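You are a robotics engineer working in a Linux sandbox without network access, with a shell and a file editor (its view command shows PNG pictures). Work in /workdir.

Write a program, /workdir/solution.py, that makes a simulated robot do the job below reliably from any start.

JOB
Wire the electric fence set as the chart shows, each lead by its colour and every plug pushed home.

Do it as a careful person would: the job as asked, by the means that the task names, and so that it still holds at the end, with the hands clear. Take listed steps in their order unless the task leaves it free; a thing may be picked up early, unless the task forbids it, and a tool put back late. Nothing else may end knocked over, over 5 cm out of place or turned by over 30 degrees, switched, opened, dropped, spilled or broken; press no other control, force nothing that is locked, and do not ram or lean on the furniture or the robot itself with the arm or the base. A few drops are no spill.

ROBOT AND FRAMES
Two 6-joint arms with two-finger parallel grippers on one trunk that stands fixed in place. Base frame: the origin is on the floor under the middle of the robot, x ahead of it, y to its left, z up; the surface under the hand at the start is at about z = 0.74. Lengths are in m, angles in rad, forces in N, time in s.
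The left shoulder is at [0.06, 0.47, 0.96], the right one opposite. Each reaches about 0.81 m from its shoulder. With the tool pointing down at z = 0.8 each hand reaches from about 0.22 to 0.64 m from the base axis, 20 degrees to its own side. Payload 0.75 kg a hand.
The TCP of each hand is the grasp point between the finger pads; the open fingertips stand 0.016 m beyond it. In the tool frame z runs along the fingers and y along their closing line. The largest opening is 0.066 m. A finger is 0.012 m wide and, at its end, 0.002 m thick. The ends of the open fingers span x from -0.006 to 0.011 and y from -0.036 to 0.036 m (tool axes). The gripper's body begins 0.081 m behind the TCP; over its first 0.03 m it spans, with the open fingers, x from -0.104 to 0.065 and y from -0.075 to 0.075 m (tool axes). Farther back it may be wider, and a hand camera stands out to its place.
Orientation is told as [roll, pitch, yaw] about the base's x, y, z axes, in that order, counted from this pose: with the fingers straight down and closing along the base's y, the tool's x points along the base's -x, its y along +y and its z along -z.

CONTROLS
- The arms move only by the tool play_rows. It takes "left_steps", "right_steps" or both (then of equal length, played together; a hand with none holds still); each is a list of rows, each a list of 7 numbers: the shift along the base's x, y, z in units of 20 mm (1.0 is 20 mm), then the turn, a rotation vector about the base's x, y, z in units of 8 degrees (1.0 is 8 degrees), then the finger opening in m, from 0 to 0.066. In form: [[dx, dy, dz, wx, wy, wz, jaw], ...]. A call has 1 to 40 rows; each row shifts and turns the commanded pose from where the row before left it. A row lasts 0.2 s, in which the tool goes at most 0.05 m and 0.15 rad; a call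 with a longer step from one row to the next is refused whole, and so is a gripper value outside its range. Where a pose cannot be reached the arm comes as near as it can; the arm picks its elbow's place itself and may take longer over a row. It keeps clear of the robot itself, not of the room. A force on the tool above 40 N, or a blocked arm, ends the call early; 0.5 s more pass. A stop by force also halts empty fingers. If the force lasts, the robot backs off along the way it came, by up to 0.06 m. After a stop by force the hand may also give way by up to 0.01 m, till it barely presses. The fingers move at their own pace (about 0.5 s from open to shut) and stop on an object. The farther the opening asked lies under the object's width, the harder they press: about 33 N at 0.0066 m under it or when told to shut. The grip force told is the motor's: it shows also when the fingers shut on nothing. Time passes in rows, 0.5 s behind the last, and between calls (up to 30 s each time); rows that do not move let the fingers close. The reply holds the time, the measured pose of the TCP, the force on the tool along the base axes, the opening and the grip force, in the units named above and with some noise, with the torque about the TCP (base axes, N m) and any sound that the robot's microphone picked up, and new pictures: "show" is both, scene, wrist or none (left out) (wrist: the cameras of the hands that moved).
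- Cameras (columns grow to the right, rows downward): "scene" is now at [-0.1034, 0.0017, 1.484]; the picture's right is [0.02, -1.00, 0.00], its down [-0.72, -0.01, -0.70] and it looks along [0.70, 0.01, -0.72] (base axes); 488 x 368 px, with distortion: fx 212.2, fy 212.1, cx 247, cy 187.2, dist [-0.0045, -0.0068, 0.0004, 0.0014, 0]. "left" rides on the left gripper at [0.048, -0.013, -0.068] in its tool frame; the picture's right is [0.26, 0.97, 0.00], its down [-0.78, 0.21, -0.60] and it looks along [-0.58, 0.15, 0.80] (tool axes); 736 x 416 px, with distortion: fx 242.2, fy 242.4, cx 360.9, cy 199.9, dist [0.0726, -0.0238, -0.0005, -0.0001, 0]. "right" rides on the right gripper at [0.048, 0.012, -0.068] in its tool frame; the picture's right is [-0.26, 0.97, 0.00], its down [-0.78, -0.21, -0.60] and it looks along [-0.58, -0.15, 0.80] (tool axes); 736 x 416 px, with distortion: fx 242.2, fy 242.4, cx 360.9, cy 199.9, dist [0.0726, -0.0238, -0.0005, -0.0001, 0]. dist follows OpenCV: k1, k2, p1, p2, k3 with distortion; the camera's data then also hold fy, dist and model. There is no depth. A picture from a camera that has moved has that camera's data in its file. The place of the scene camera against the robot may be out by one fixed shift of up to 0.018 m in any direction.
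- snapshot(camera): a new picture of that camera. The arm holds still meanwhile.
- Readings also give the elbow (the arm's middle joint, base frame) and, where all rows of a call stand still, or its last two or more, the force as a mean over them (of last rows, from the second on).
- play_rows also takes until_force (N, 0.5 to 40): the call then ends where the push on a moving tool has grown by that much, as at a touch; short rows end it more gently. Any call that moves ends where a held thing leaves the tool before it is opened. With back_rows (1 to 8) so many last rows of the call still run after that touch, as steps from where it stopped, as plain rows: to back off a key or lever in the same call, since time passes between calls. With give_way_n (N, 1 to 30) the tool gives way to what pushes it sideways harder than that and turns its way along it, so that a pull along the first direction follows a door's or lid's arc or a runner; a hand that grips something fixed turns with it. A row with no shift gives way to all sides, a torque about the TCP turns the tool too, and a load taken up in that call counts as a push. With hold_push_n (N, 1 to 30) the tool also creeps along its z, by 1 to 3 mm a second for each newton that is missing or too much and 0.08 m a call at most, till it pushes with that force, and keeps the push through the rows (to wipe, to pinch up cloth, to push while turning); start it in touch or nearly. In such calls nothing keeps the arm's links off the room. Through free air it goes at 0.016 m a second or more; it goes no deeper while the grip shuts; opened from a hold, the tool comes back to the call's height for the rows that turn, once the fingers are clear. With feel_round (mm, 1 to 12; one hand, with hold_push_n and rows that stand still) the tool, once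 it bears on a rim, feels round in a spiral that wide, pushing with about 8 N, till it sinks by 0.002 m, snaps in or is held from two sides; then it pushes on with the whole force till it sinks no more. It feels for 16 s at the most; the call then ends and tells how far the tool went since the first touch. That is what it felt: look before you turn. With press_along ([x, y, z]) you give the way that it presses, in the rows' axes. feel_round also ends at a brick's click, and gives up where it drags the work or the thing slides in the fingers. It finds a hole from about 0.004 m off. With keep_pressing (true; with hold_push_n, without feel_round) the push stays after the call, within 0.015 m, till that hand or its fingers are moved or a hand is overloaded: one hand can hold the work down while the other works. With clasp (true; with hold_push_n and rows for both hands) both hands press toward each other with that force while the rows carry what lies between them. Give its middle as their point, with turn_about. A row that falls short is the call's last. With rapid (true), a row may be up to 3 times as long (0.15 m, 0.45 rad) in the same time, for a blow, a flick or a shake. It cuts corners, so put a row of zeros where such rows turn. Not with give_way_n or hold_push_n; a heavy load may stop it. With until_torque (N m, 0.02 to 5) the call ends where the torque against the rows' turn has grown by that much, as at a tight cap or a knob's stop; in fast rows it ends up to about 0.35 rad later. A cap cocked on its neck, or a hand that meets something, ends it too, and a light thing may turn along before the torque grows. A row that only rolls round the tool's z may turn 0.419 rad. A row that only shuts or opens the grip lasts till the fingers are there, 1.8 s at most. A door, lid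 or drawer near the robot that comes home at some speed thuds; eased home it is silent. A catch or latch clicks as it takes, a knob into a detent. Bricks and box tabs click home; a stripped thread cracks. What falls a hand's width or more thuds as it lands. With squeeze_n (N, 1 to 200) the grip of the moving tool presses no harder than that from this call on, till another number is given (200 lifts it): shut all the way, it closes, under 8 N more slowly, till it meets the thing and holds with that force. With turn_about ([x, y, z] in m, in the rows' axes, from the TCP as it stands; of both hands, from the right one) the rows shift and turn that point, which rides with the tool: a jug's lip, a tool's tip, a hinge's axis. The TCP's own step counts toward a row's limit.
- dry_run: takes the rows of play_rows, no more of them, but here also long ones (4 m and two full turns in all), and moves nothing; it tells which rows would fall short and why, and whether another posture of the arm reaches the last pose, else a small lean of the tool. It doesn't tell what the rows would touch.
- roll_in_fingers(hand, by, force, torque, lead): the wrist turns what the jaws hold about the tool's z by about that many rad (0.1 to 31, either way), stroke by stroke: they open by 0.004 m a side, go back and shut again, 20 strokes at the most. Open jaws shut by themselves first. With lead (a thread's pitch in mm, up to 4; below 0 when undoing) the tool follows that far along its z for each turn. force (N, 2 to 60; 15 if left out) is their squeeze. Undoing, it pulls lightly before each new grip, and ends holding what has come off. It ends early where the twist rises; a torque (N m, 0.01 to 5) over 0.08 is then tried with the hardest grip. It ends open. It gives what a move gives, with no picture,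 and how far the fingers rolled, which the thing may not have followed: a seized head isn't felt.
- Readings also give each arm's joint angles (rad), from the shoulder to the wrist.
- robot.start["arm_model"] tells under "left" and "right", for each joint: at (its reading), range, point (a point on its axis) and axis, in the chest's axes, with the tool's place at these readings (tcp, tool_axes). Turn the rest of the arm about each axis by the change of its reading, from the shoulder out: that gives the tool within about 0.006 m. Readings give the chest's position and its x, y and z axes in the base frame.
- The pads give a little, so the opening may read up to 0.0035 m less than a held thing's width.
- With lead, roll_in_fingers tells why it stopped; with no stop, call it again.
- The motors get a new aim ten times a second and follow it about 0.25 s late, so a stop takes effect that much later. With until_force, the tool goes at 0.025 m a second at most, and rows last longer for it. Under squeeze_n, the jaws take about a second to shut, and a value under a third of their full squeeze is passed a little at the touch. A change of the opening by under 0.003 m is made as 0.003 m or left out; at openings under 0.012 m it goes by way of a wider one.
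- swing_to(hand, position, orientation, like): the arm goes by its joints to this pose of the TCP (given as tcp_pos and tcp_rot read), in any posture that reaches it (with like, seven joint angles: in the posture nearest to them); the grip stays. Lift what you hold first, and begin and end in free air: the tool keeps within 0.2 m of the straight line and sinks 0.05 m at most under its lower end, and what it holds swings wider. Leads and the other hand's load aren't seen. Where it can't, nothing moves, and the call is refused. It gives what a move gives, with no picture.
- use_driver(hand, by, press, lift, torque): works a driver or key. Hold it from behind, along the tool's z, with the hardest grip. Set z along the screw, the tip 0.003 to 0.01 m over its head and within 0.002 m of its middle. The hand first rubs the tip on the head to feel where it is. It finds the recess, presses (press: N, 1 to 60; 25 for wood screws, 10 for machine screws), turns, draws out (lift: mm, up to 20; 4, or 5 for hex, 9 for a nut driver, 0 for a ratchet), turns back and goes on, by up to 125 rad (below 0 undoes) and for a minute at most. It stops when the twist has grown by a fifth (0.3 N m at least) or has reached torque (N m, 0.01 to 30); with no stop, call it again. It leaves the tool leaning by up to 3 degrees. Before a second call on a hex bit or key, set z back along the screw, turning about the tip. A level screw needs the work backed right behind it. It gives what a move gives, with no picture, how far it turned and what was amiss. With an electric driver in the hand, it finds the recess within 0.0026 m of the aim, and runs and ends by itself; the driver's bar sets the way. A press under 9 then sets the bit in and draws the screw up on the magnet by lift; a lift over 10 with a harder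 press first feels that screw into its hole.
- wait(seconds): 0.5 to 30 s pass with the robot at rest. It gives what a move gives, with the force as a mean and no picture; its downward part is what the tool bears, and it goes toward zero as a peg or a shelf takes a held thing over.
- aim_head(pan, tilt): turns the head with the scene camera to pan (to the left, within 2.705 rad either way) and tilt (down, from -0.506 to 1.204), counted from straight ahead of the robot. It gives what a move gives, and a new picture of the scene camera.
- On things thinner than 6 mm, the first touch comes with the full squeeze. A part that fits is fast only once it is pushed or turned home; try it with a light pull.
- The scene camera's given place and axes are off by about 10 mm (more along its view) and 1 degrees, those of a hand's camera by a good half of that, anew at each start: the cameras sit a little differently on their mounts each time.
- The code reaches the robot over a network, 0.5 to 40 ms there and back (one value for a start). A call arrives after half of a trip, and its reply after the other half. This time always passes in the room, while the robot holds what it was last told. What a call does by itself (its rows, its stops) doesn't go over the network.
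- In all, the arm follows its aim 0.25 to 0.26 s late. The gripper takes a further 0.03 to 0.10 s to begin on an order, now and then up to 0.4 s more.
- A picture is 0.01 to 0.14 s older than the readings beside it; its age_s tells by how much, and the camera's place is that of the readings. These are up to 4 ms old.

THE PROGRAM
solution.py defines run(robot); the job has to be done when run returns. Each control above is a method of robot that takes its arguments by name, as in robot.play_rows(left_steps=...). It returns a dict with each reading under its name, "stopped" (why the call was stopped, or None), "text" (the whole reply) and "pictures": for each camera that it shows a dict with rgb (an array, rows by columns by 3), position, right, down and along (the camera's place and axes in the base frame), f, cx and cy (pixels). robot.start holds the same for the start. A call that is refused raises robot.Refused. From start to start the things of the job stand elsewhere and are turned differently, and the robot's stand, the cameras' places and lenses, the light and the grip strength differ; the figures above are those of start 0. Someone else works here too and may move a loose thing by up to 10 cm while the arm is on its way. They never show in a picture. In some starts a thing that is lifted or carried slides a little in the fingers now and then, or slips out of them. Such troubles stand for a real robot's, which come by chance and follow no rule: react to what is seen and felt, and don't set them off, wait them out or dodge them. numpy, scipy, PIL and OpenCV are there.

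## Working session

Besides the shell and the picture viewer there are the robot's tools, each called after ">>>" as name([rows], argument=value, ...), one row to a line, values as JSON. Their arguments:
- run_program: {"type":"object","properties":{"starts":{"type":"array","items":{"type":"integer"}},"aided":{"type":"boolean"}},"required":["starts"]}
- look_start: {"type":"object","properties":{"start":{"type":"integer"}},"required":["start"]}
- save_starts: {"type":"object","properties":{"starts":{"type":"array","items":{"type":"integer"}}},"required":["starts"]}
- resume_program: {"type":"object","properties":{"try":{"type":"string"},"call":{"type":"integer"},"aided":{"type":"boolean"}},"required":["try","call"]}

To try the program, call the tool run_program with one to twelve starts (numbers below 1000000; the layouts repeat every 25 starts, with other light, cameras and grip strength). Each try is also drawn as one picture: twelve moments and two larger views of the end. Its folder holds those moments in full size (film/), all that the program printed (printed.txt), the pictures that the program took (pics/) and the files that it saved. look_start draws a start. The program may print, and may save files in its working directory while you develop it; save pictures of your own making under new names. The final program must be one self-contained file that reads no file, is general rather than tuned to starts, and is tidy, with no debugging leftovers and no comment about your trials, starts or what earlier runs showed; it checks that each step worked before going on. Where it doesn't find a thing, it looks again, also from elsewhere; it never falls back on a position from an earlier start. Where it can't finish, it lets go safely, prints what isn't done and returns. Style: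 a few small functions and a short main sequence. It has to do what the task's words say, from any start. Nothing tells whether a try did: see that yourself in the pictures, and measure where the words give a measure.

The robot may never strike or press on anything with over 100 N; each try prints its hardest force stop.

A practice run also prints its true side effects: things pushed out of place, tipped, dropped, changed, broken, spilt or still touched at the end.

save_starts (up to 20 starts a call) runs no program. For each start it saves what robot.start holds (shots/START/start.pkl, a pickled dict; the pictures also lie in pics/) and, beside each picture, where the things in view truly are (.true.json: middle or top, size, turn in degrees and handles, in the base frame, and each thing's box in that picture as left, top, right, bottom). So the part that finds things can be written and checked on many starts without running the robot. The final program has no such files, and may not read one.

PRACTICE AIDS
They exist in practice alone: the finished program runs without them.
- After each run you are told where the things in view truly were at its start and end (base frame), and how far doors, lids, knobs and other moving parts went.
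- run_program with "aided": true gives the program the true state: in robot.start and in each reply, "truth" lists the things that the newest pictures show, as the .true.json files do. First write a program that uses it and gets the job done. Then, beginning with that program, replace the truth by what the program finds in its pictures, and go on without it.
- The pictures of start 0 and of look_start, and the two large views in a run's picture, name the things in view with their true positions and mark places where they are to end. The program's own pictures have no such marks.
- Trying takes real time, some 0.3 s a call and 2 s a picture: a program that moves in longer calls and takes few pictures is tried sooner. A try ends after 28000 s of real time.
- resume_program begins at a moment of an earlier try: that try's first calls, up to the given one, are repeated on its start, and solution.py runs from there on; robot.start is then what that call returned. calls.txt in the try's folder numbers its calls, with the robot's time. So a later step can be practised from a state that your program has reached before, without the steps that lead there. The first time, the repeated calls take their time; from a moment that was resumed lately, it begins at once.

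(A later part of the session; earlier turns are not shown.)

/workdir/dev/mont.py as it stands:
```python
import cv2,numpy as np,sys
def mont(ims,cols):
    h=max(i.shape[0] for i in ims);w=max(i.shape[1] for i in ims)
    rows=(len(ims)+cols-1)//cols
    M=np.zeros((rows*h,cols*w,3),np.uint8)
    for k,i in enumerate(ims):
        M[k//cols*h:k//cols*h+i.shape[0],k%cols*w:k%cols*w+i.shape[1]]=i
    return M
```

>>> run_program(starts=[0], aided=true)

```text
start 0: the program ran to its end; ended at 50 s after 21 calls; force stops 0; side effects: none; picture: runs/003_start0/film.png
truly, at the start (base frame, m): yellow lead middle [0.248, -0.026, 0.745]; yellow plug middle [0.332, 0.027, 0.746], turned -87.0 degrees; yellow plug middle [0.344, -0.064, 0.746], turned -85.0 degrees; black lead middle [0.233, 0.152, 0.743]; black plug middle [0.304, 0.226, 0.746], turned -71.0 degrees; black plug middle [0.334, 0.137, 0.746], turned -71.0 degrees; red lead middle [0.339, -0.25, 0.744]; red plug middle [0.37, -0.141, 0.747], turned -40.0 degrees; red plug middle [0.447, -0.241, 0.746], turned -57.0 degrees; blue lead middle [0.341, -0.155, 0.743]; blue plug middle [0.434, -0.108, 0.746], turned -90.0 degrees; blue plug middle [0.434, -0.202, 0.746], turned -90.0 degrees; green lead middle [0.253, -0.107, 0.742]; green plug middle [0.426, 0.057, 0.746], turned -97.0 degrees; green plug middle [0.375, -0.311, 0.746], turned -98.0 degrees
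truly, at the end (base frame, m): yellow lead middle [0.248, -0.026, 0.745]; yellow plug middle [0.332, 0.027, 0.746], turned -87.0 degrees; yellow plug middle [0.344, -0.064, 0.746], turned -85.0 degrees; black lead middle [0.233, 0.152, 0.743]; black plug middle [0.304, 0.226, 0.746], turned -71.0 degrees; black plug middle [0.334, 0.137, 0.746], turned -71.0 degrees; red lead middle [0.339, -0.25, 0.744]; red plug middle [0.37, -0.141, 0.747], turned -40.0 degrees; red plug middle [0.447, -0.241, 0.746], turned -57.0 degrees; blue lead middle [0.341, -0.155, 0.743]; blue plug middle [0.434, -0.108, 0.746], turned -90.0 degrees; blue plug middle [0.434, -0.202, 0.746], turned -90.0 degrees; green lead middle [0.253, -0.107, 0.742]; green plug middle [0.426, 0.057, 0.746], turned -97.0 degrees; green plug middle [0.375, -0.311, 0.746], turned -98.0 degrees
 [6.6, 0.58, 2.88]
right_wrist_torque: [-0.06, 0.15, 0.0]
right_width: 0.066
right_gripper_force: 0.0
right_joint angles: [0.065, -0.216, 0.0, 1.841, 0.007, 1.531, 0.065]
right_elbow: [0.0541, -0.4699, 1.266]
left joints allow a turn about the tool's z of: [2.967, -2.967]
chest position: [0.0001, -0.0001, 0.9602]
chest axes: [[1.0, 0.0, 0.0], [0.0, 1.0, 0.0], [0.0, 0.0, 1.0]]
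head pan, tilt: [0.016, 0.801]
left [0.36 0.28 0.92] [0, -20, 0] -> [0.3586, 0.2804, 0.928] [ -1.1 -20.    0.1] [0.3, -0.5, 3.4] None 9.6
left [0.38 0.28 0.82] [0, -30, 0] -> [0.3797, 0.2815, 0.8283] [ -0.9 -30.3   0.2] [1.4, -0.8, 4.4] None 11.5
left [0.43 0.28 0.79] [0, -30, 0] -> [0.4234, 0.2837, 0.7941] [ -0.4 -29.6  -0.2] [-5.1, 3.4, 4.5] None 13.1
left [0.43 0.28 0.79] [0, -30, 0] -> [0.4242, 0.2831, 0.7941] [ -0.4 -29.7  -0.3] [-5.0, 3.1, 1.5] None 14.6
left [0.43 0.18 0.79] [0, -30, 0] -> [0.426, 0.184, 0.793] [ -0.5 -29.7   0. ] [-5.7, 6.3, 2.5] None 16.5
left [0.43 0.08 0.79] [0, -30, 0] -> [0.4269, 0.0852, 0.791] [ -0.1 -29.8  -0.2] [-5.8, 9.1, 1.4] None 18.2
left [0.43 0.08 0.79] [0, -45, 0] -> [0.4297, 0.0805, 0.7955] [ -1.  -45.2   0.3] [1.6, -1.6, 3.4] None 19.8
left [0.43 0.08 0.79] [0, -15, 0] -> [0.425, 0.0836, 0.7915] [ -0.6 -14.8   0. ] [-7.4, 9.0, 2.4] None 21.9
left [ 0.43 -0.05  0.79] [0, -30, 0] -> [0.4265, -0.0468, 0.788] [  0.2 -29.5  -0.6] [-7.7, 17.2, 3.4] None 24.0
left [ 0.42 -0.05  0.79] [0, -30, 0] -> [0.4156, -0.0425, 0.7716] [  1.6 -29.1  -1.2] [9.7, -21.0, -6.4] None 25.2
left [0.34 0.03 0.79] [0, -30, 0] -> [0.3374, 0.0365, 0.7803] [  1.  -29.7  -0.7] [5.2, -11.2, -5.7] None 27.1
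left [0.34 0.03 0.79] [0, 0, 0] -> [0.3365, 0.0346, 0.7917] [-0.2 -0.2  0.3] [-7.0, 11.3, 1.6] None 29.2
left [0.33 0.45 1.  ] [0, 0, 0] -> [0.3273, 0.4493, 1.0011] [-0.9  1.1  0.1] [0.6, 0.2, -6.4] None 34.0
right [ 0.38 -0.3   0.85] [0, -30, 0] -> [0.3797, -0.3024, 0.8536] [  0.3 -30.5  -0.2] [1.7, 1.1, 4.4] None 37.1
right [ 0.42 -0.4   0.79] [0, -30, 0] -> [0.4203, -0.4014, 0.7942] [  0.3 -30.7   0.1] [0.1, 0.3, 1.1] None 39.0
right [ 0.42 -0.27  0.79] [0, -30, 0] -> [0.4146, -0.2741, 0.7897] [  0.  -30.    0.3] [-5.6, -4.5, 2.5] None 41.1
right [ 0.42 -0.11  0.79] [0, -30, 0] -> [0.4158, -0.1155, 0.7889] [ -0.4 -30.2   0.4] [-5.5, -7.9, 2.8] None 43.5
right [ 0.38 -0.11  0.85] [0, -60, 0] -> [0.3773, -0.1125, 0.8412] [ -2.2 -59.9   2.5] [2.9, 7.7, -5.9] None 45.6
right [ 0.35 -0.45  1.05] [0, 0, 0] -> [0.3456, -0.4494, 1.0495] [0.6 0.1 0. ] [-7.4, 0.3, -4.7] None 49.7
```

```bash
cd /workdir; ls -R runs/003_start0 | head -70; head -30 runs/003_start0/printed.txt; cat runs/003_start0/calls.txt | head -5
```

```text
runs/003_start0:
calls.txt
film
film.png
log.pkl
pics
printed.txt
solution.py

runs/003_start0/film:
00_0s.png
01_7s.png
02_13s.png
03_13s.png
04_18s.png
05_24s.png
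06_29s.png
07_37s.png
08_43s.png
09_43s.png
10_50s.png
11_50s.png

runs/003_start0/pics:
000_left.json
000_left.png
000_right.json
000_right.png
000_scene.json
000_scene.png
002_scene.json
002_scene.png
003_left.json
003_left.png
004_left.json
004_left.png
005_left.json
005_left.png
007_left.json
007_left.png
008_left.json
008_left.png
009_left.json
009_left.png
011_left.json
011_left.png
012_left.json
012_left.png
013_left.json
013_left.png
015_left.json
015_left.png
016_left.json
016_left.png
017_left.json
017_left.png
020_right.json
020_right.png
022_right.json
022_right.png
023_right.json
023_right.png
024_right.json
024_right.png
026_right.json
026_right.png
/workdir/runs/003_start0 True ['Refused', 'start']
right [ 0.35 -0.45  1.05] [0, 0, 0] -> [0.3505, -0.4497, 1.05] [ 0.4  0.8 -0.1] [9.0, 0.7, 4.3] None 2.5
left [0.33 0.45 1.05] [0, 0, 0] -> [0.3318, 0.4496, 1.0541] [-0.7  0.4  0.1] [7.1, -1.2, 2.1] None 6.9
time: 6.9
left_tcp_pos: [0.3318, 0.4496, 1.0541]
left_tcp_rot: [-0.012, 0.007, 0.002]
left_wrist_force: [7.1, -1.2, 2.1]
left_mean force: [7.46, -0.74, 1.85]
left_wrist_torque: [0.05, -0.32, 0.01]
left_width: 0.066
left_gripper_force: 0.1
left_joint angles: [0.066, -0.281, 0.0, 1.888, 0.014, 1.541, 0.066]
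left_elbow: [0.0341, 0.472, 1.2649]
right_tcp_pos: [0.3501, -0.4497, 1.0497]
right_tcp_rot: [0.007, 0.014, -0.001]
right_wrist_force: [6.9, 0.8, 1.9]
right_mean force: [6.6, 0.58, 2.88]
right_wrist_torque: [-0.06, 0.15, 0.0]
right_width: 0.066
right_gripper_force: 0.0
right_joint angles: [0.065, -0.216, 0.0, 1.841, 0.007, 1.531, 0.065]
right_elbow: [0.0541, -0.4699, 1.266]
left joints allow a turn about the tool's z of: [2.967, -2.967]
chest position: [0.0001, -0.0001, 0.9602]
chest axes: [[1.0, 0.0, 0.0], [0.0, 1.0, 0.0], [0.0, 0.0, 1.0]]
head pan, tilt: [0.016, 0.801]
left [0.36 0.28 0.92] [0, -20, 0] -> [0.3586, 0.2804, 0.928] [ -1.1 -20.    0.1] [0.3, -0.5, 3.4] None 9.6
left [0.38 0.28 0.82] [0, -30, 0] -> [0.3797, 0.2815, 0.8283] [ -0.9 -30.3   0.2] [1.4, -0.8, 4.4] None 11.5
left [0.43 0.28 0.79] [0, -30, 0] -> [0.4234, 0.2837, 0.7941] [ -0.4 -29.6  -0.2] [-5.1, 3.4, 4.5] None 13.1
left [0.43 0.28 0.79] [0, -30, 0] -> [0.4242, 0.2831, 0.7941] [ -0.4 -29.7  -0.3] [-5.0, 3.1, 1.5] None 14.6
1 2.5 s play_rows
2 6.9 s play_rows
3 9.6 s play_rows
4 11.5 s play_rows
5 13.1 s play_rows
```

View /workdir/runs/003_start0/film.png

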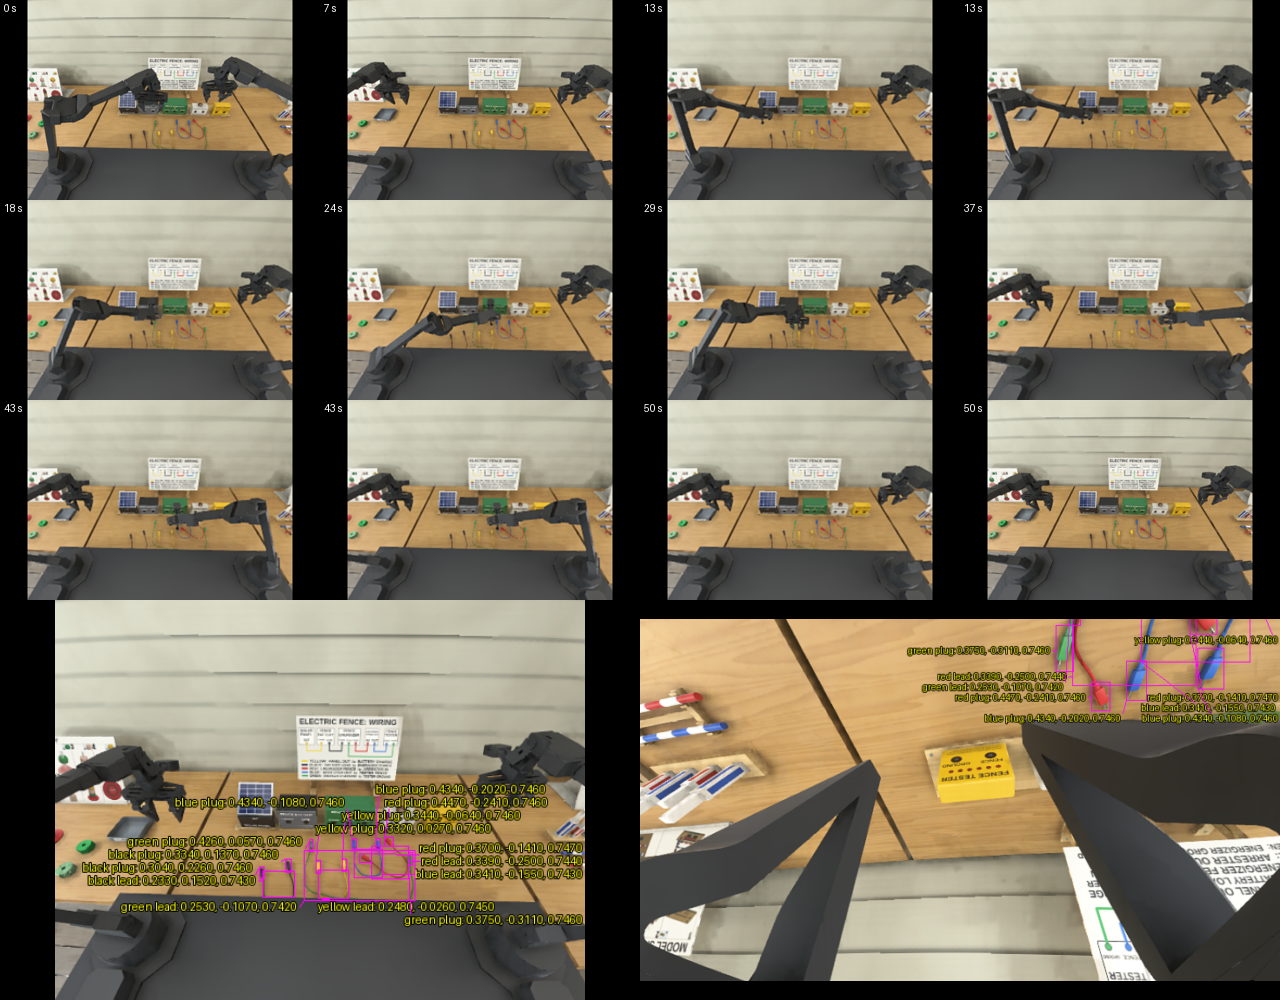

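```bash
cd /workdir; python3 -c "
import sys;sys.path.insert(0,'dev')
from mont import *
L=lambda n:cv2.imread(f'runs/003_start0/pics/{n}.png')[::-1,::-1].copy()
cv2.imwrite('view/a.png',mont([L(n) for n in ['003_left','005_left','007_left','008_left','009_left','011_left','012_left','015_left']],2))
cv2.imwrite('view/b.png',mont([L(n) for n in ['016_left','017_left','020_right','022_right','023_right','024_right']],2))
"
```

```text
(no output)
```

View /workdir/view/a.png

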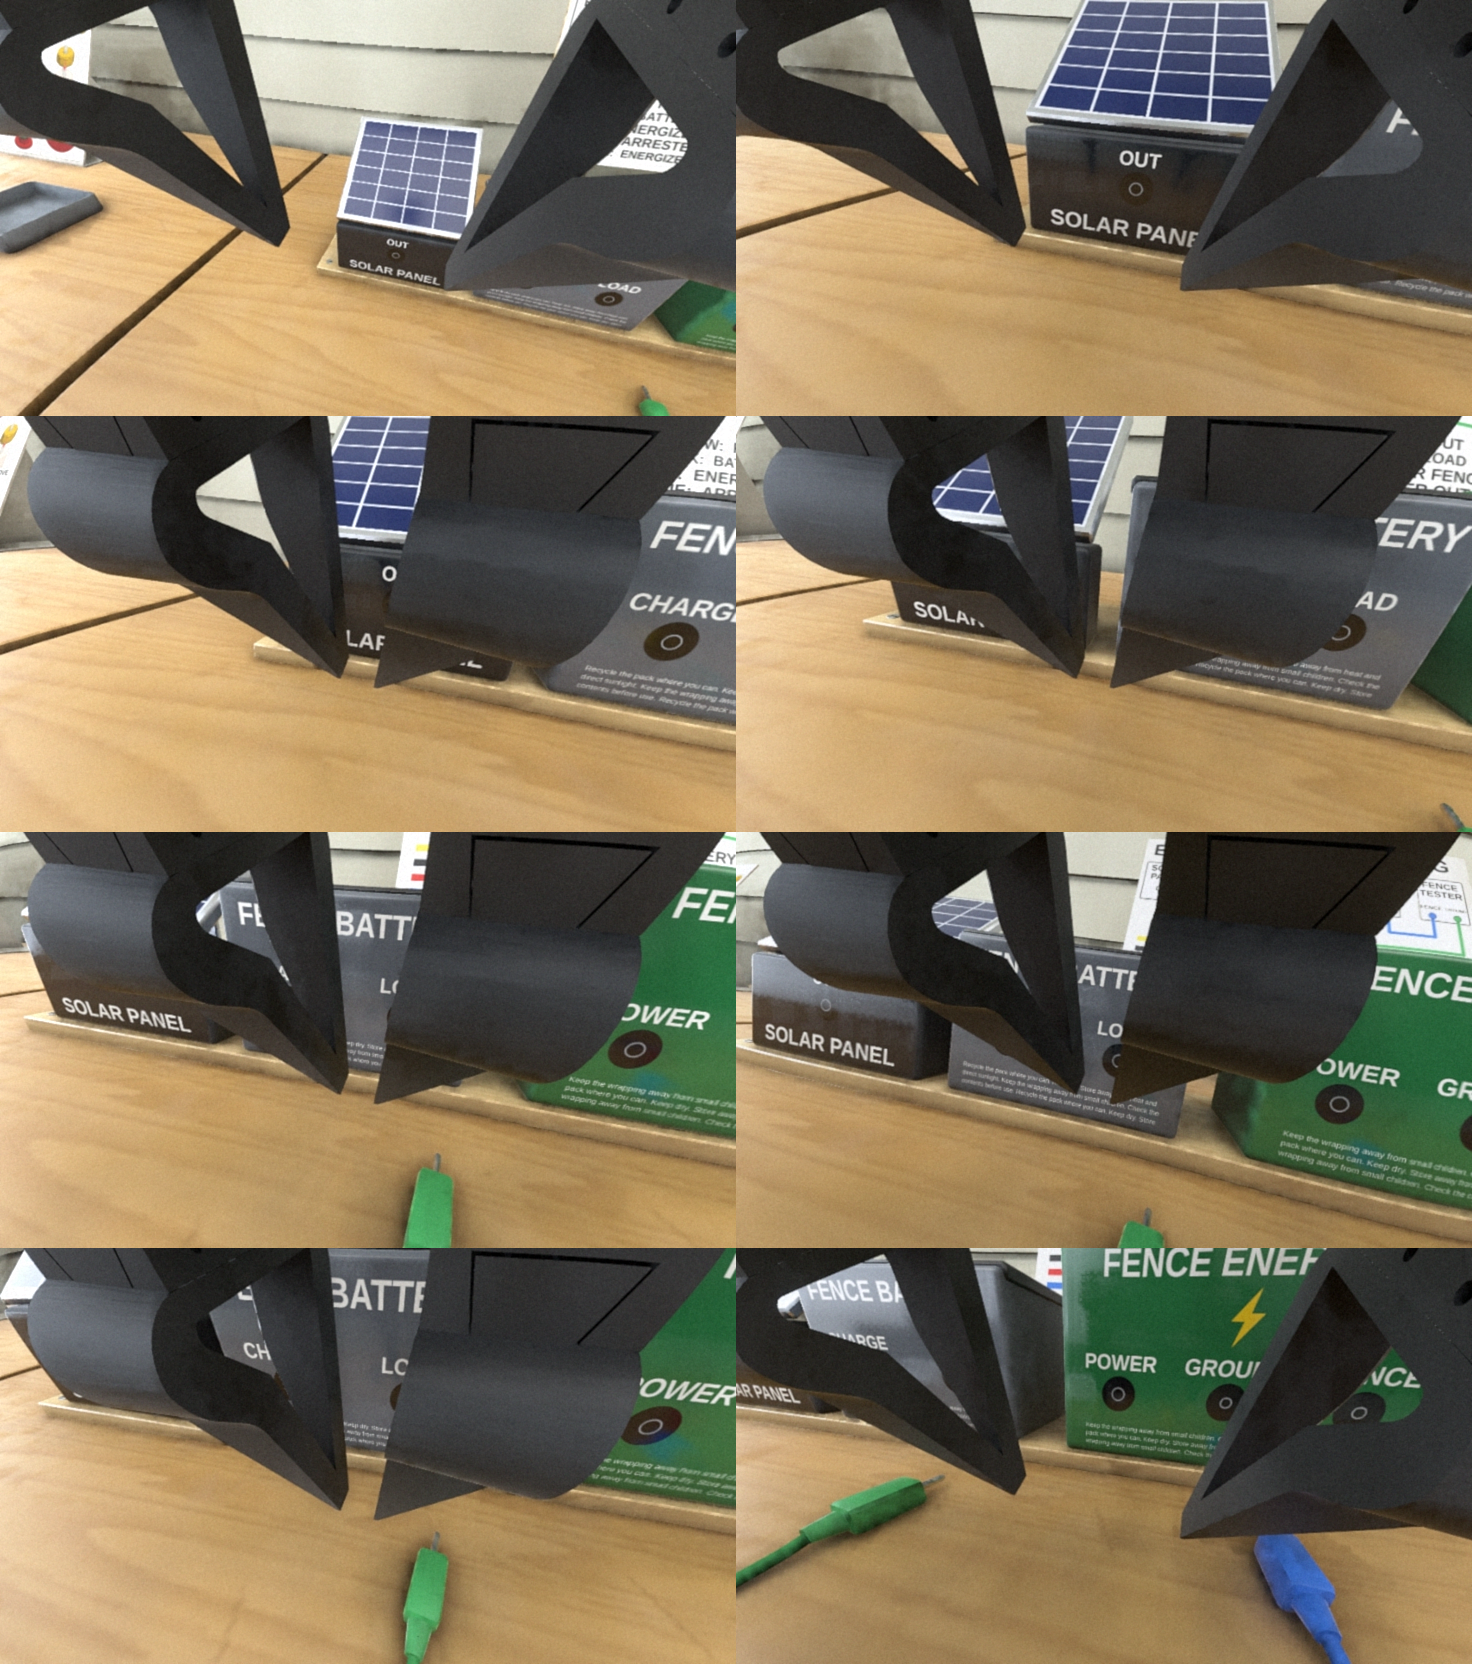

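View /workdir/view/b.png

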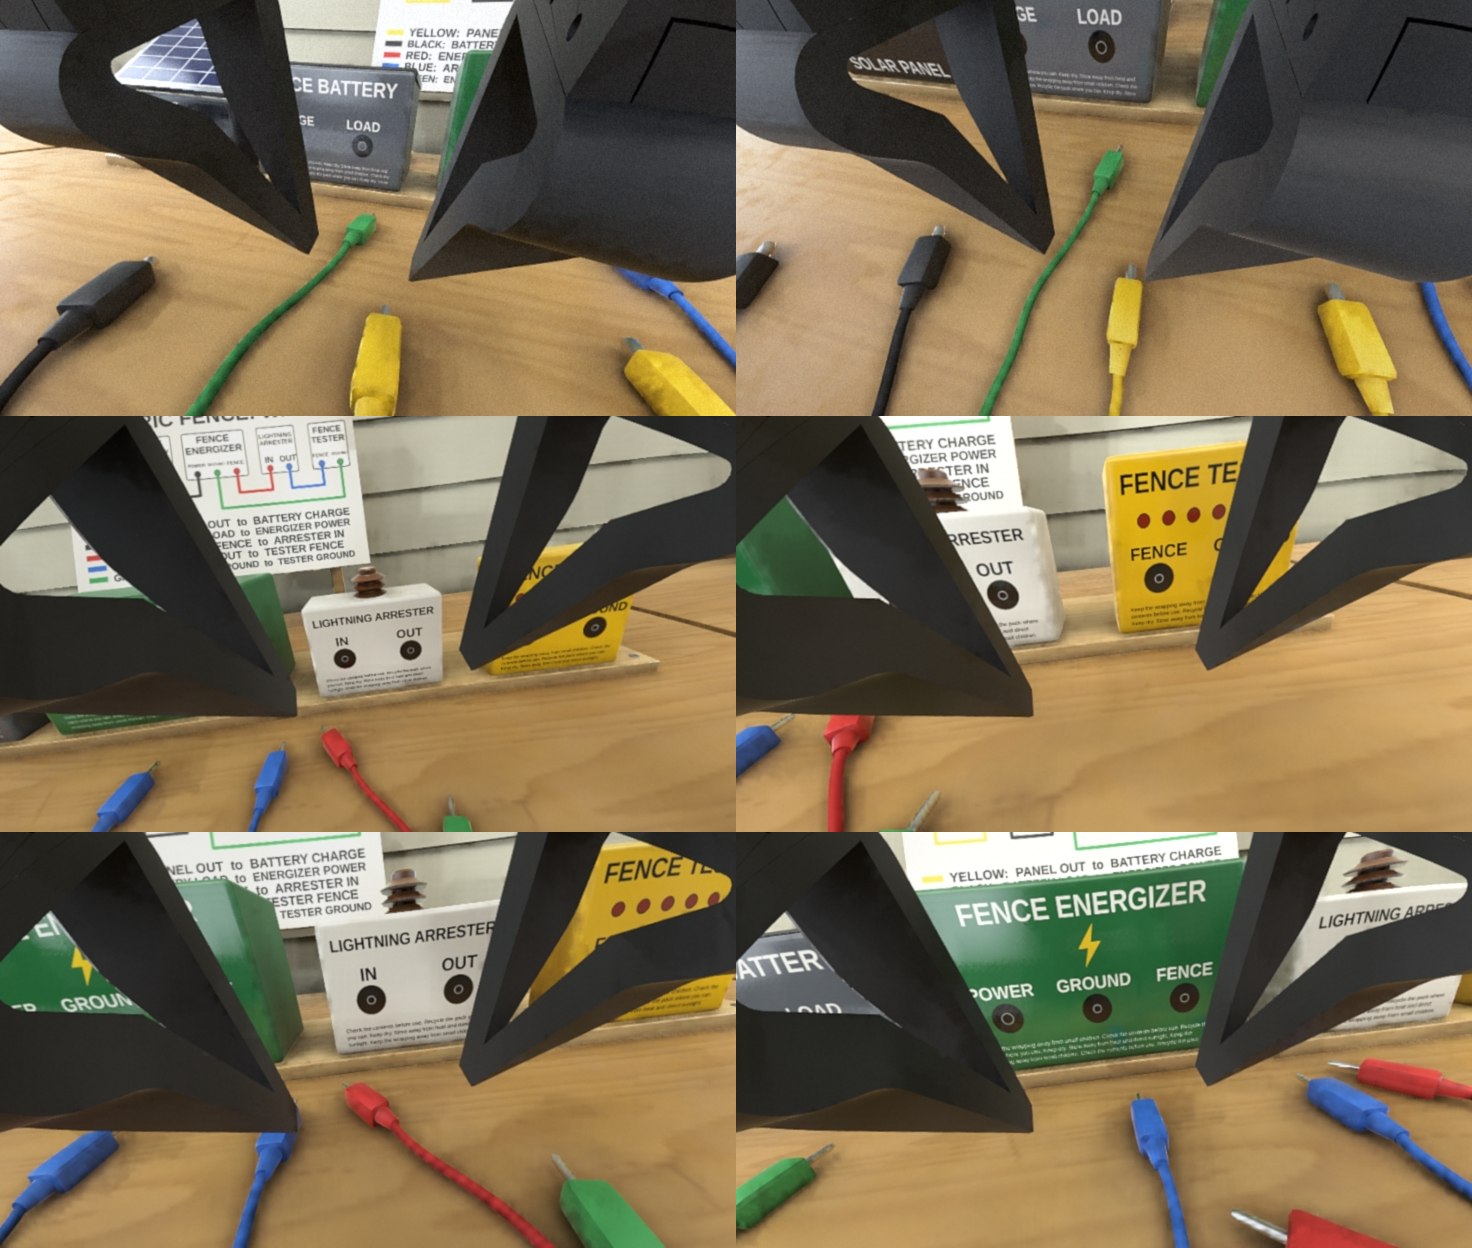

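```bash
cd /workdir; cat > dev/kin.py <<'E'
import numpy as np
from scipy.spatial.transform import Rotation as Rot
R0=np.diag([-1.,1,-1])
def rot(rpy): return Rot.from_euler('xyz',rpy).as_matrix()@R0
def rpy(R): return Rot.from_matrix(R@R0).as_euler('xyz')
def expm(w): return Rot.from_rotvec(w).as_matrix()
def logm(R): return Rot.from_matrix(R).as_rotvec()
J6=[0,1,3,4,5,6]
class Kin:
    def __init__(s,start,h):
        m=start['arm_model'][h]
        c=np.array([0,0,0.96])
        s.q0=np.array(m['at'])[J6];s.pt=np.array(m['point'])[J6]+c;s.ax=np.array(m['axis'])[J6]
        s.ax/=np.linalg.norm(s.ax,axis=1)[:,None]
        s.p0=np.array(m['tcp'])+c;s.R0=Rot.from_matrix(np.array(m['tool_axes']).T).as_matrix()
    def fk(s,q,jac=False):
        R=np.eye(3);t=np.zeros(3);A=[];P=[]
        for a,p,d in zip(s.ax,s.pt,q-s.q0):
            A.append(R@a);P.append(R@p+t)
            E=expm(a*d);t=t+R@(p-E@p);R=R@E
        p=R@s.p0+t;R=R@s.R0
        if jac:
            A=np.array(A);P=np.array(P)
            return p,R,np.r_[np.cross(A,p-P).T,A.T]
        return p,R
    def ik(s,p,R,q):
        q=np.array(q,float)
        for _ in range(30):
            a,B,J=s.fk(q,True)
            e=np.r_[p-a,logm(R@B.T)]
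            d=np.linalg.solve(J.T@J+1e-6*np.eye(6),J.T@e)
            q+=d*min(1,0.4/np.abs(d).max())
            if np.abs(d).max()<1e-6:break
        return q
E
python3 - <<'E'
import sys;sys.path.insert(0,'dev')
from kin import *
import pickle,re
np.set_printoptions(precision=1,suppress=True,linewidth=200)
st=pickle.load(open('shots/0/start.pkl','rb'))
L=pickle.load(open('runs/003_start0/log.pkl','rb'))
cm=re.findall(r'^(left|right) \[(.*?)\] \[(.*?)\] ->',open('runs/003_start0/printed.txt').read(),re.M)
K={h:Kin(st,h) for h in('left','right')}
prev={h:np.array(st[h+'_joint angles'])[J6] for h in K}
for r,(h,p,o) in zip(L,cm):
    q=np.array(r[h+'_joint angles'])[J6]
    a,B=K[h].fk(q)
    qc=K[h].ik(np.array(p.split(),float),rot(np.radians(eval(o))),q)
    print(h[0],(a-r[h+'_tcp_pos'])*1e3,'dq',((q-prev[h])*1e3).round(),'lag mrad',(qc-q)*1e3)
    prev[h]=q
print(L[3].keys());print(L[3]['truth'].keys() if isinstance(L[3]['truth'],dict) else L[3]['truth'][:2])
E
```

```text
r [-0.3 -0.1 -0.2] dq [-602. -164.  304.    5. -141. -598.] lag mrad [  4.   -9.8   8.8  -7.  -12.7   3.3]
l [ 0.1 -0.3  0.1] dq [-1013.  -716.   881.    14.  -176. -1007.] lag mrad [  8.3  -9.4  22.4 -13.9 -18.5   7.4]
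l [-0.3  0.  -0.4] dq [ 613.  201.  280. -298. -752.  786.] lag mrad [  7.9  24.8   1.3 -29.3 -10.3  30.5]
l [ 0.   0.3 -0.7] dq [  24.  262.  171. -760. -415.  792.] lag mrad [  9.   30.7  -9.9 -29.7   6.3  39.1]
l [-0.4 -0.2  0.2] dq [ -94.  174. -124. -101.  -69.   21.] lag mrad [  3.9  30.4 -30.8 -16.5  13.5  23.7]
l [-0.3 -0.2 -0.5] dq [ 0.  4. -4.  0.  0.  0.] lag mrad [  3.9  26.4 -26.8 -16.5  13.5  23.7]
l [-0.2  0.1 -0.3] dq [ 208.  139. -272.  274.  178. -112.] lag mrad [  3.8  21.8 -27.9  -2.1  14.1   4.3]
l [-0.1 -0.2 -0.1] dq [ 145.  187. -368.  182.  205.  -97.] lag mrad [  3.   19.1 -33.    2.3  16.3  -2.2]
l [-0.  -0.2 -0.1] dq [  76.   16.   94. -522.   12.  527.] lag mrad [  2.2  18.9 -17.2  12.7  13.3 -11.5]
l [-0.2 -0.6  0.5] dq [-151.   21. -253.  954.  150. -943.] lag mrad [ -0.7  24.5 -39.5  -7.3  21.8   0.9]
l [-0.8 -0.2 -0.7] dq [ 206.  370. -651. -256.  241.  236.] lag mrad [ -1.4  22.9 -52.4  -3.2  23.9  -1.4]
l [-0.2 -0.6  0.6] dq [ 14.   1.  49. -14. -18.  33.] lag mrad [ -0.1  -5.9 -45.2   1.4  24.6  -4.3]
l [ 0.1 -0.1  0.1] dq [  75. -378.  745. -171. -270.  344.] lag mrad [  0.1  -8.2 -22.4   9.7  11.7 -10.9]
l [ 0.   0.2 -0.1] dq [-177.   52. -255.  698.  267. -642.] lag mrad [ -0.9  24.7 -42.2   0.7  21.7  -8.2]
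l [-0.2  0.1  0.2] dq [ -940. -1035.   753.    17.   304.  -950.] lag mrad [  9.3  -1.    5.3 -16.9 -21.8  12.4]
r [-0.1  0.1 -0.1] dq [  588.   288.   527.  -897. -1128.  1368.] lag mrad [  4.6  16.5 -10.    8.3   3.4  -4.5]
r [-0.5 -0.1 -0.3] dq [ -398.   185.    59. -1161.  -265.   839.] lag mrad [  8.1  15.1 -10.4  83.8   3.2 -72.8]
r [-0.3 -0.6  0.2] dq [ 399.  110. -204.  845.  192. -504.] lag mrad [  1.4  14.2 -29.6  42.9   7.8 -39.7]
r [-0.8 -0.2 -0.5] dq [ 294.  248. -496.  433.  295. -227.] lag mrad [ -3.1  13.2 -34.7  23.5  10.9 -23.7]
r [-0.   0.1 -0. ] dq [ 239.  -61.  229. -754.  307.  827.] lag mrad [ -4.  -16.5 -12.1  16.7  -0.1 -12.7]
r [ 0.1 -0.1  0. ] dq [-1122.  -794.   -91.  1537.   585. -2305.] lag mrad [  4.   14.2 -15.2 -10.    1.3   5.3]
dict_keys(['stopped', 'text', 'time', 'left_tcp_pos', 'left_tcp_rot', 'left_wrist_force', 'left_mean force', 'left_wrist_torque', 'left_width', 'left_gripper_force', 'left_joint angles', 'left_elbow', 'right_tcp_pos', 'right_tcp_rot', 'right_wrist_force', 'right_mean force', 'right_wrist_torque', 'right_width', 'right_gripper_force', 'right_joint angles', 'right_elbow', "left joints allow a turn about the tool's z of", 'chest position', 'chest axes', 'head pan, tilt', 'truth', 'pictures'])
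[{'name': 'yellow lead', 'centre': [0.248, -0.026, 0.745], 'corners': [[0.318, -0.067, 0.746], [0.306, 0.026, 0.746], [0.211, 0.005, 0.747], [0.218, -0.061, 0.746]], 'top_z': 0.747}, {'name': 'yellow plug', 'centre': [0.332, 0.027, 0.746], 'size': [0.013, 0.013, 0.038], 'yaw': -87.0, 'tilt': 90, 'foot_top_z': [0.74, 0.753]}]
```

```bash
cd /workdir; cat > dev/rb.py <<'E'
import numpy as np,pickle
from kin import *
class RB:
    """logging wrapper with tracked command"""
    def __init__(s,robot):
        s.r=robot;s.log=[];st=s.last=robot.start
        s.cmd={h:(np.array(st[h+'_tcp_pos']),rot(st[h+'_tcp_rot'])) for h in('left','right')}
        s.jaw={h:st[h+'_width'] for h in s.cmd}
        s.K={h:Kin(st,h) for h in s.cmd}
        s.log.append(dict(name='start',r=st,cmd=dict(s.cmd),tag='start'))
    def call(s,name,tag='',**kw):
        r=getattr(s.r,name)(**kw)
        s.log.append(dict(name=name,kw=kw,r=r,cmd=dict(s.cmd),tag=tag))
        if 'left_tcp_pos' in r: s.last=r
        return r
    def pose(s,h): return np.array(s.last[h+'_tcp_pos']),rot(s.last[h+'_tcp_rot'])
    def go(s,h,p,R=None,jaw=None,show='none',rest=2,tag='',step=0.025,say=False,**kw):
        p=np.array(p,float)
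        R=s.cmd[h][1] if R is None else (rot(np.radians(R)) if np.ndim(R)==1 else R)
        if jaw is not None:s.jaw[h]=jaw
        jaw=s.jaw[h]
        d=p-s.cmd[h][0];w=logm(R@s.cmd[h][1].T)
        n=int(max(1,np.ceil(np.linalg.norm(d)/step),np.ceil(np.linalg.norm(w)/0.1)))
        rows=[[*(d/n/0.02),*(np.degrees(w)/n/8),jaw]]*n+[[0,0,0,0,0,0,jaw]]*rest
        s.cmd[h]=(p,R)
        r=s.call('play_rows',tag=tag,**{h+'_steps':[[float(x) for x in q] for q in rows]},show=show,**kw)
        if say: print(tag,h,p.round(4),'->',r[h+'_tcp_pos'],np.degrees(r[h+'_tcp_rot']).round(1),r[h+'_wrist_force'],r[h+'_width'],r['stopped'],r['time'])
        return r
    def by(s,h,d,**kw): return s.go(h,s.cmd[h][0]+np.array(d),**kw)
    def save(s): pickle.dump(s.log,open('log.pkl','wb'))
E
cat > solution.py <<'E'
import sys;sys.path.insert(0,'/workdir/dev')
from rb import *
def run(robot):
    b=RB(robot)
    b.go('right',[0.35,-0.45,1.05],[0,0,0])
    b.go('left',[0.40,0.15,0.86],[0,-30,0])
    b.go('left',[0.43,0.15,0.83],rest=0,tag='arrive')
    for t in(0.5,0.5,1,2,4): b.call('wait',tag='wait',seconds=t)
    for ax in (1,2,0):
        for sg,n in((1,12),(-1,20),(1,10)):
            for i in range(n):
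                d=np.zeros(3);d[ax]=sg*0.0015
                b.by('left',d,rest=0,tag='xyz'[ax])
    K=b.K['left']
    for j in range(6):
        q=K.ik(*b.cmd['left'],np.array(b.last['left_joint angles'])[J6])
        for sg,n in((1,6),(-1,10),(1,5)):
            for i in range(n):
                q[j]+=sg*0.007
                b.go('left',*K.fk(q),rest=0,tag='j%d'%j)
    b.save()
E
```

```text
(no output)
```

>>> run_program(starts=[0])

```text
start 0: the program ran to its end; ended at 200 s after 260 calls; force stops 0; side effects: none; picture: runs/004_start0/film.png
truly, at the start (base frame, m): yellow lead middle [0.248, -0.026, 0.745]; yellow plug middle [0.332, 0.027, 0.746], turned -87.0 degrees; yellow plug middle [0.344, -0.064, 0.746], turned -85.0 degrees; black lead middle [0.233, 0.152, 0.743]; black plug middle [0.304, 0.226, 0.746], turned -71.0 degrees; black plug middle [0.334, 0.137, 0.746], turned -71.0 degrees; red lead middle [0.339, -0.25, 0.744]; red plug middle [0.37, -0.141, 0.747], turned -40.0 degrees; red plug middle [0.447, -0.241, 0.746], turned -57.0 degrees; blue lead middle [0.341, -0.155, 0.743]; blue plug middle [0.434, -0.108, 0.746], turned -90.0 degrees; blue plug middle [0.434, -0.202, 0.746], turned -90.0 degrees; green lead middle [0.253, -0.107, 0.742]; green plug middle [0.426, 0.057, 0.746], turned -97.0 degrees; green plug middle [0.375, -0.311, 0.746], turned -98.0 degrees
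truly, at the end (base frame, m): yellow lead middle [0.248, -0.026, 0.745]; yellow plug middle [0.332, 0.027, 0.746], turned -87.0 degrees; yellow plug middle [0.344, -0.064, 0.746], turned -85.0 degrees; black lead middle [0.233, 0.152, 0.743]; black plug middle [0.304, 0.226, 0.746], turned -71.0 degrees; black plug middle [0.334, 0.137, 0.746], turned -71.0 degrees; red lead middle [0.339, -0.25, 0.744]; red plug middle [0.37, -0.141, 0.747], turned -40.0 degrees; red plug middle [0.447, -0.241, 0.746], turned -57.0 degrees; blue lead middle [0.341, -0.155, 0.743]; blue plug middle [0.434, -0.108, 0.746], turned -90.0 degrees; blue plug middle [0.434, -0.202, 0.746], turned -90.0 degrees; green lead middle [0.253, -0.107, 0.742]; green plug middle [0.426, 0.057, 0.746], turned -97.0 degrees; green plug middle [0.375, -0.311, 0.746], turned -98.0 degrees
```

```bash
cd /workdir; cat > dev/plot.py <<'E'
import cv2,numpy as np
COL=[(0,0,220),(0,150,0),(220,0,0),(0,150,200),(200,0,200),(150,150,0),(0,0,0)]
def plot(series,title='',w=500,h=260,x=None,dots=False):
    im=np.full((h,w,3),255,np.uint8)
    S=[np.asarray(s,float) for s in series]
    X=[np.arange(len(s)) for s in S] if x is None else ([np.asarray(x,float)]*len(S) if np.ndim(x[0])==0 else [np.asarray(a,float) for a in x])
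    lo=min(np.nanmin(s) for s in S);hi=max(np.nanmax(s) for s in S)+1e-9
    x0=min(a.min() for a in X);x1=max(a.max() for a in X)+1e-9
    fy=lambda v:(h-20-(v-lo)/(hi-lo)*(h-40))
    fx=lambda v:45+(v-x0)/(x1-x0)*(w-55)
    for v in np.linspace(lo,hi,5):
        cv2.line(im,(45,int(fy(v))),(w,int(fy(v))),(220,220,220));cv2.putText(im,'%.3g'%v,(0,int(fy(v))+4),0,.4,(0,0,0))
    for v in np.linspace(x0,x1,5): cv2.putText(im,'%.3g'%v,(int(fx(v))-20,h-4),0,.4,(0,0,0))
    for k,(a,s) in enumerate(zip(X,S)):
        P=np.c_[fx(a),fy(s)];P=P[np.isfinite(P).all(1)].astype(np.int32)
        if not dots: cv2.polylines(im,[P],False,COL[k%7],1,16)
        for p in P: cv2.circle(im,tuple(map(int,p)),1+dots,COL[k%7],-1)
    cv2.putText(im,title,(50,14),0,.5,(0,0,0))
    return im
E
python3 - <<'E'
import sys;sys.path.insert(0,'dev')
from kin import *;from plot import *;from mont import *
import pickle
np.set_printoptions(precision=1,suppress=True,linewidth=200)
L=pickle.load(open('runs/004_start0/log.pkl','rb'))
K=Kin(L[0]['r'],'left')
rows=[]
for e in L[2:]:
    r=e['r'];q=np.array(r['left_joint angles'])[J6]
    p,R,J=K.fk(q,True)
    qc=K.ik(*e['cmd']['left'],q)
    tau=J.T@np.r_[r['left_wrist_force'],r['left_wrist_torque']]
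    rows.append((e['tag'],np.array(r['left_tcp_pos']),e['cmd']['left'][0],q,qc,tau))
    if e['tag'] in('arrive','wait'):print(e['tag'],r['time'],(np.array(r['left_tcp_pos'])-e['cmd']['left'][0])*1e3,(qc-q)*1e3,tau.round(2).tolist())
ims=[]
for t in 'yzx':
    S=[r for r in rows if r[0]==t];c0=S[0][2]
    ims.append(plot([[(r[1]-c0)[i]*1e3 for r in S] for i in range(3)]+[[(r[2]-c0).sum()*1e3 for r in S]],t+' rgb=xyz'))
for j in range(6):
    S=[r for r in rows if r[0]=='j%d'%j];c0=S[0][4][j]
    ims.append(plot([[(r[3][j]-c0)*1e3 for r in S],[(r[4][j]-c0)*1e3 for r in S]],'j%d'%j))
for j in range(6):
    ims.append(plot([[r[5][j] for r in rows]],'tau vs lag j%d'%j,x=[(r[4]-r[3])[j]*1e3 for r in rows],dots=True))
cv2.imwrite('view/a.png',mont(ims,3))
E
```

```text
arrive 6.4 [-6.8  6.1  2. ] [  2.7  28.1 -37.2 -11.6  10.3   8.9] [-0.32, -0.06, 2.32, 0.44, 1.42, 0.11]
wait 7.4 [-5.5  4.9  1.4] [  2.7  24.1 -32.2 -10.6  14.3   8.9] [-0.87, -0.19, 2.44, 0.35, 1.6, 0.1]
wait 8.4 [-5.3  4.7  1.5] [  2.7  23.1 -32.2 -10.6  14.3   8.9] [-0.64, -0.11, 2.26, 0.34, 1.44, 0.09]
wait 9.9 [-5.1  4.5  1.7] [  2.7  23.1 -30.2 -10.6  14.3   8.9] [-0.44, -0.11, 2.03, 0.33, 1.28, 0.08]
wait 12.5 [-5.  4.  2.] [  2.7  23.1 -30.2 -10.6  14.3   8.9] [-0.11, -0.2, 1.6, 0.28, 0.99, 0.04]
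wait 17.0 [-4.6  3.5  2.1] [  2.7  21.1 -28.2 -10.6  14.3   8.9] [-0.13, -0.48, 0.78, 0.15, 0.68, 0.06]
```

View /workdir/view/a.png

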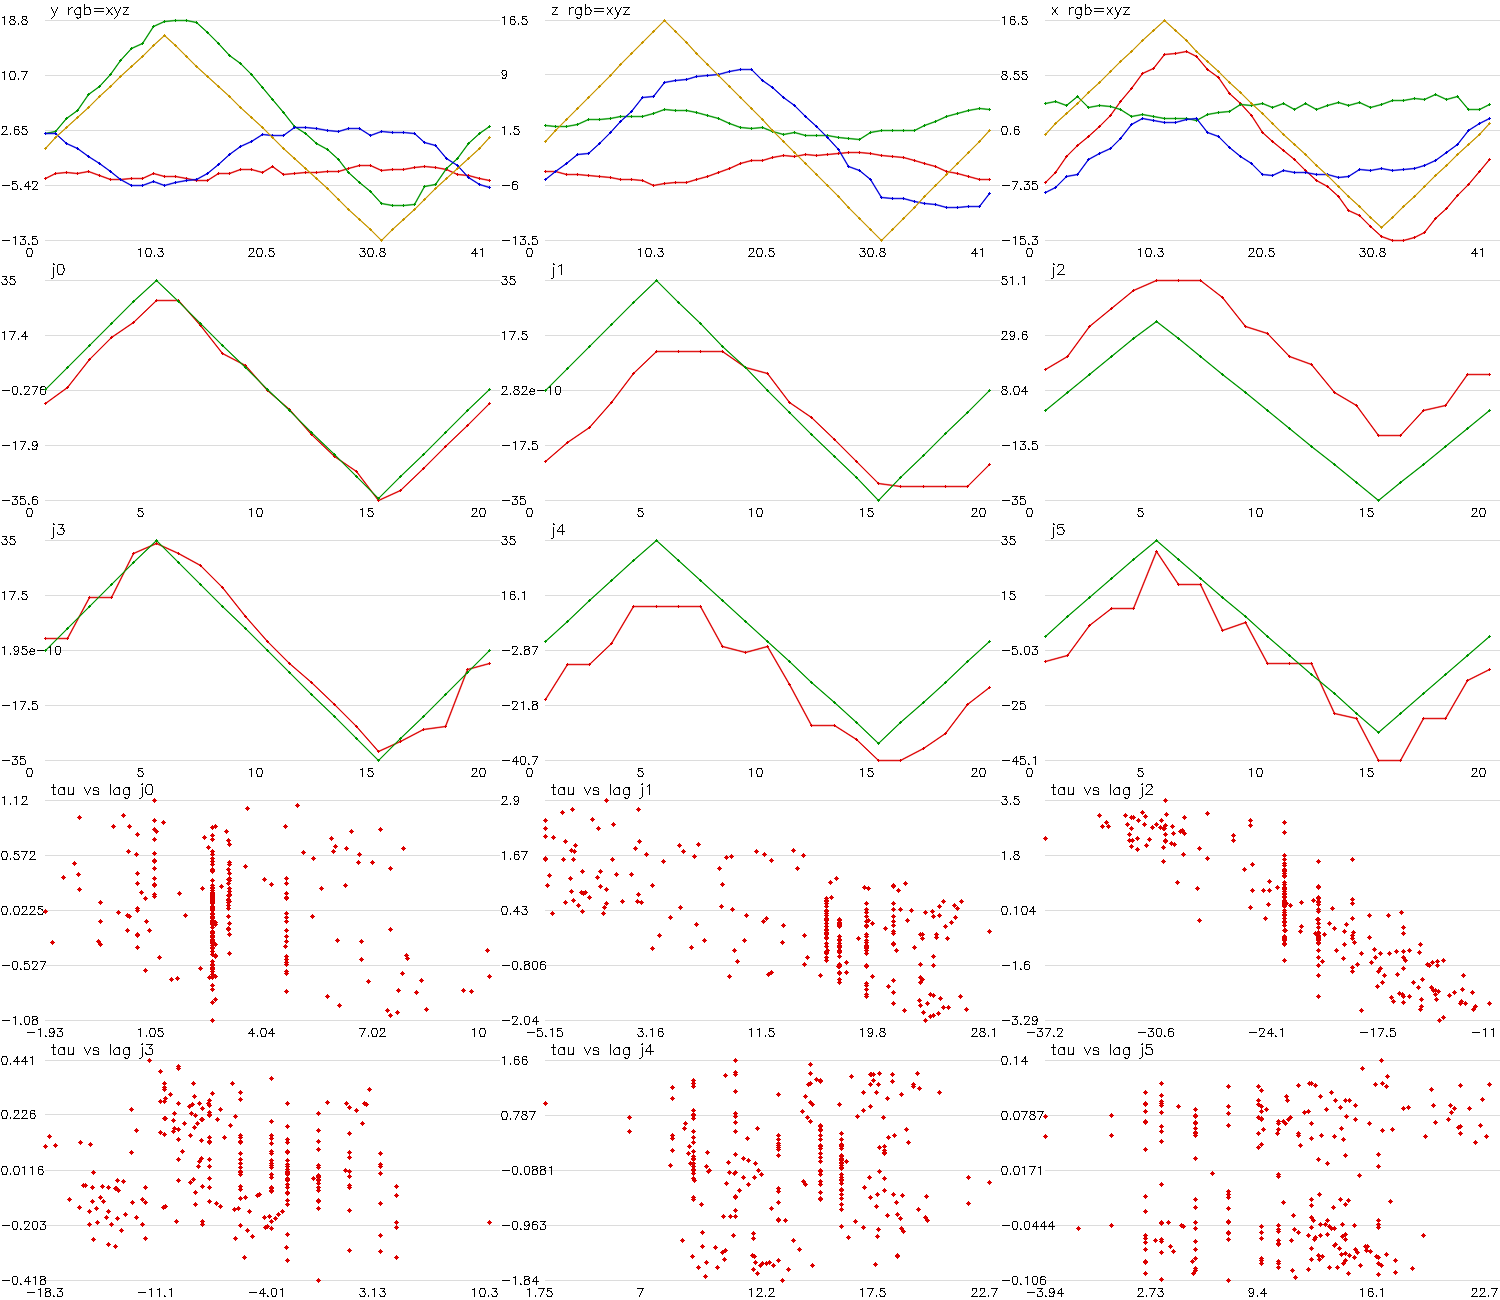

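```bash
cd /workdir; cat > solution.py <<'E'
import sys;sys.path.insert(0,'/workdir/dev')
from rb import *
def run(robot):
    b=RB(robot)
    b.go('right',[0.35,-0.45,1.0],[0,0,0])
    b.go('left',[0.35,0.45,1.0],[0,0,0],show='scene')
    b.go('left',[0.40,0.34,0.86],[0,-35,0])
    for y in np.arange(0.34,-0.16,-0.04): b.go('left',[0.44,y,0.80],[0,-35,0],show='wrist',tag='near')
    b.go('left',[0.38,-0.1,0.86],[0,-20,0])
    for y in np.arange(-0.1,0.35,0.07): b.go('left',[0.38,y,0.86],[0,-20,0],show='wrist',tag='far')
    b.go('left',[0.35,0.45,1.0],[0,0,0])
    b.go('right',[0.40,-0.5,0.86],[0,-35,0])
    for y in np.arange(-0.5,0.02,0.04): b.go('right',[0.44,y,0.80],[0,-35,0],show='wrist',tag='near')
    b.go('right',[0.38,0.0,0.86],[0,-20,0])
    for y in np.arange(0.0,-0.5,-0.07): b.go('right',[0.38,y,0.86],[0,-20,0],show='wrist',tag='far')
    b.go('right',[0.35,-0.45,1.0],[0,0,0])
    # grasp the yellow plug
    b.go('left',[0.332,0.027,0.86],[0,-30,3],jaw=0.04,show='wrist',say=True)
    b.go('left',[0.332,0.027,0.785],show='wrist',say=True)
    b.go('left',[0.332,0.027,0.735],step=0.003,until_force=8,show='wrist',say=True,rest=0)
    b.save()
E
```

```text
(no output)
```

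>>> run_program(starts=[0], aided=true)

```text
start 0: the program ran to its end; ended at 72 s after 52 calls; force stops 1, the hardest at 40 N; side effects: none; picture: runs/005_start0/film.png
truly, at the start (base frame, m): yellow lead middle [0.248, -0.026, 0.745]; yellow plug middle [0.332, 0.027, 0.746], turned -87.0 degrees; yellow plug middle [0.344, -0.064, 0.746], turned -85.0 degrees; black lead middle [0.233, 0.152, 0.743]; black plug middle [0.304, 0.226, 0.746], turned -71.0 degrees; black plug middle [0.334, 0.137, 0.746], turned -71.0 degrees; red lead middle [0.339, -0.25, 0.744]; red plug middle [0.37, -0.141, 0.747], turned -40.0 degrees; red plug middle [0.447, -0.241, 0.746], turned -57.0 degrees; blue lead middle [0.341, -0.155, 0.743]; blue plug middle [0.434, -0.108, 0.746], turned -90.0 degrees; blue plug middle [0.434, -0.202, 0.746], turned -90.0 degrees; green lead middle [0.253, -0.107, 0.742]; green plug middle [0.426, 0.057, 0.746], turned -97.0 degrees; green plug middle [0.375, -0.311, 0.746], turned -98.0 degrees
truly, at the end (base frame, m): yellow lead middle [0.248, -0.026, 0.745]; yellow plug middle [0.332, 0.027, 0.746], turned -87.0 degrees; yellow plug middle [0.344, -0.064, 0.746], turned -85.0 degrees; black lead middle [0.233, 0.152, 0.743]; black plug middle [0.304, 0.226, 0.746], turned -71.0 degrees; black plug middle [0.334, 0.137, 0.746], turned -71.0 degrees; red lead middle [0.339, -0.25, 0.744]; red plug middle [0.37, -0.141, 0.747], turned -40.0 degrees; red plug middle [0.447, -0.241, 0.746], turned -57.0 degrees; blue lead middle [0.341, -0.155, 0.743]; blue plug middle [0.434, -0.108, 0.746], turned -90.0 degrees; blue plug middle [0.434, -0.202, 0.746], turned -90.0 degrees; green lead middle [0.253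, -0.107, 0.742]; green plug middle [0.426, 0.057, 0.746], turned -97.0 degrees; green plug middle [0.375, -0.311, 0.746], turned -98.0 degrees
 left [0.332 0.027 0.86 ] -> [0.3318, 0.095, 0.885] [ -2.5 -31.    3.9] [-3.6, 8.4, 0.1] 0.04 None 66.0
 left [0.332 0.027 0.785] -> [0.3346, 0.0923, 0.8154] [ -3.  -31.4   4.4] [0.4, -2.4, 4.0] 0.04 None 67.6
 left [0.332 0.027 0.735] -> [0.3344, 0.0942, 0.764] [ -2.5 -31.3   4.2] [-1.3, 2.2, 4.3] 0.04 None 71.5
```

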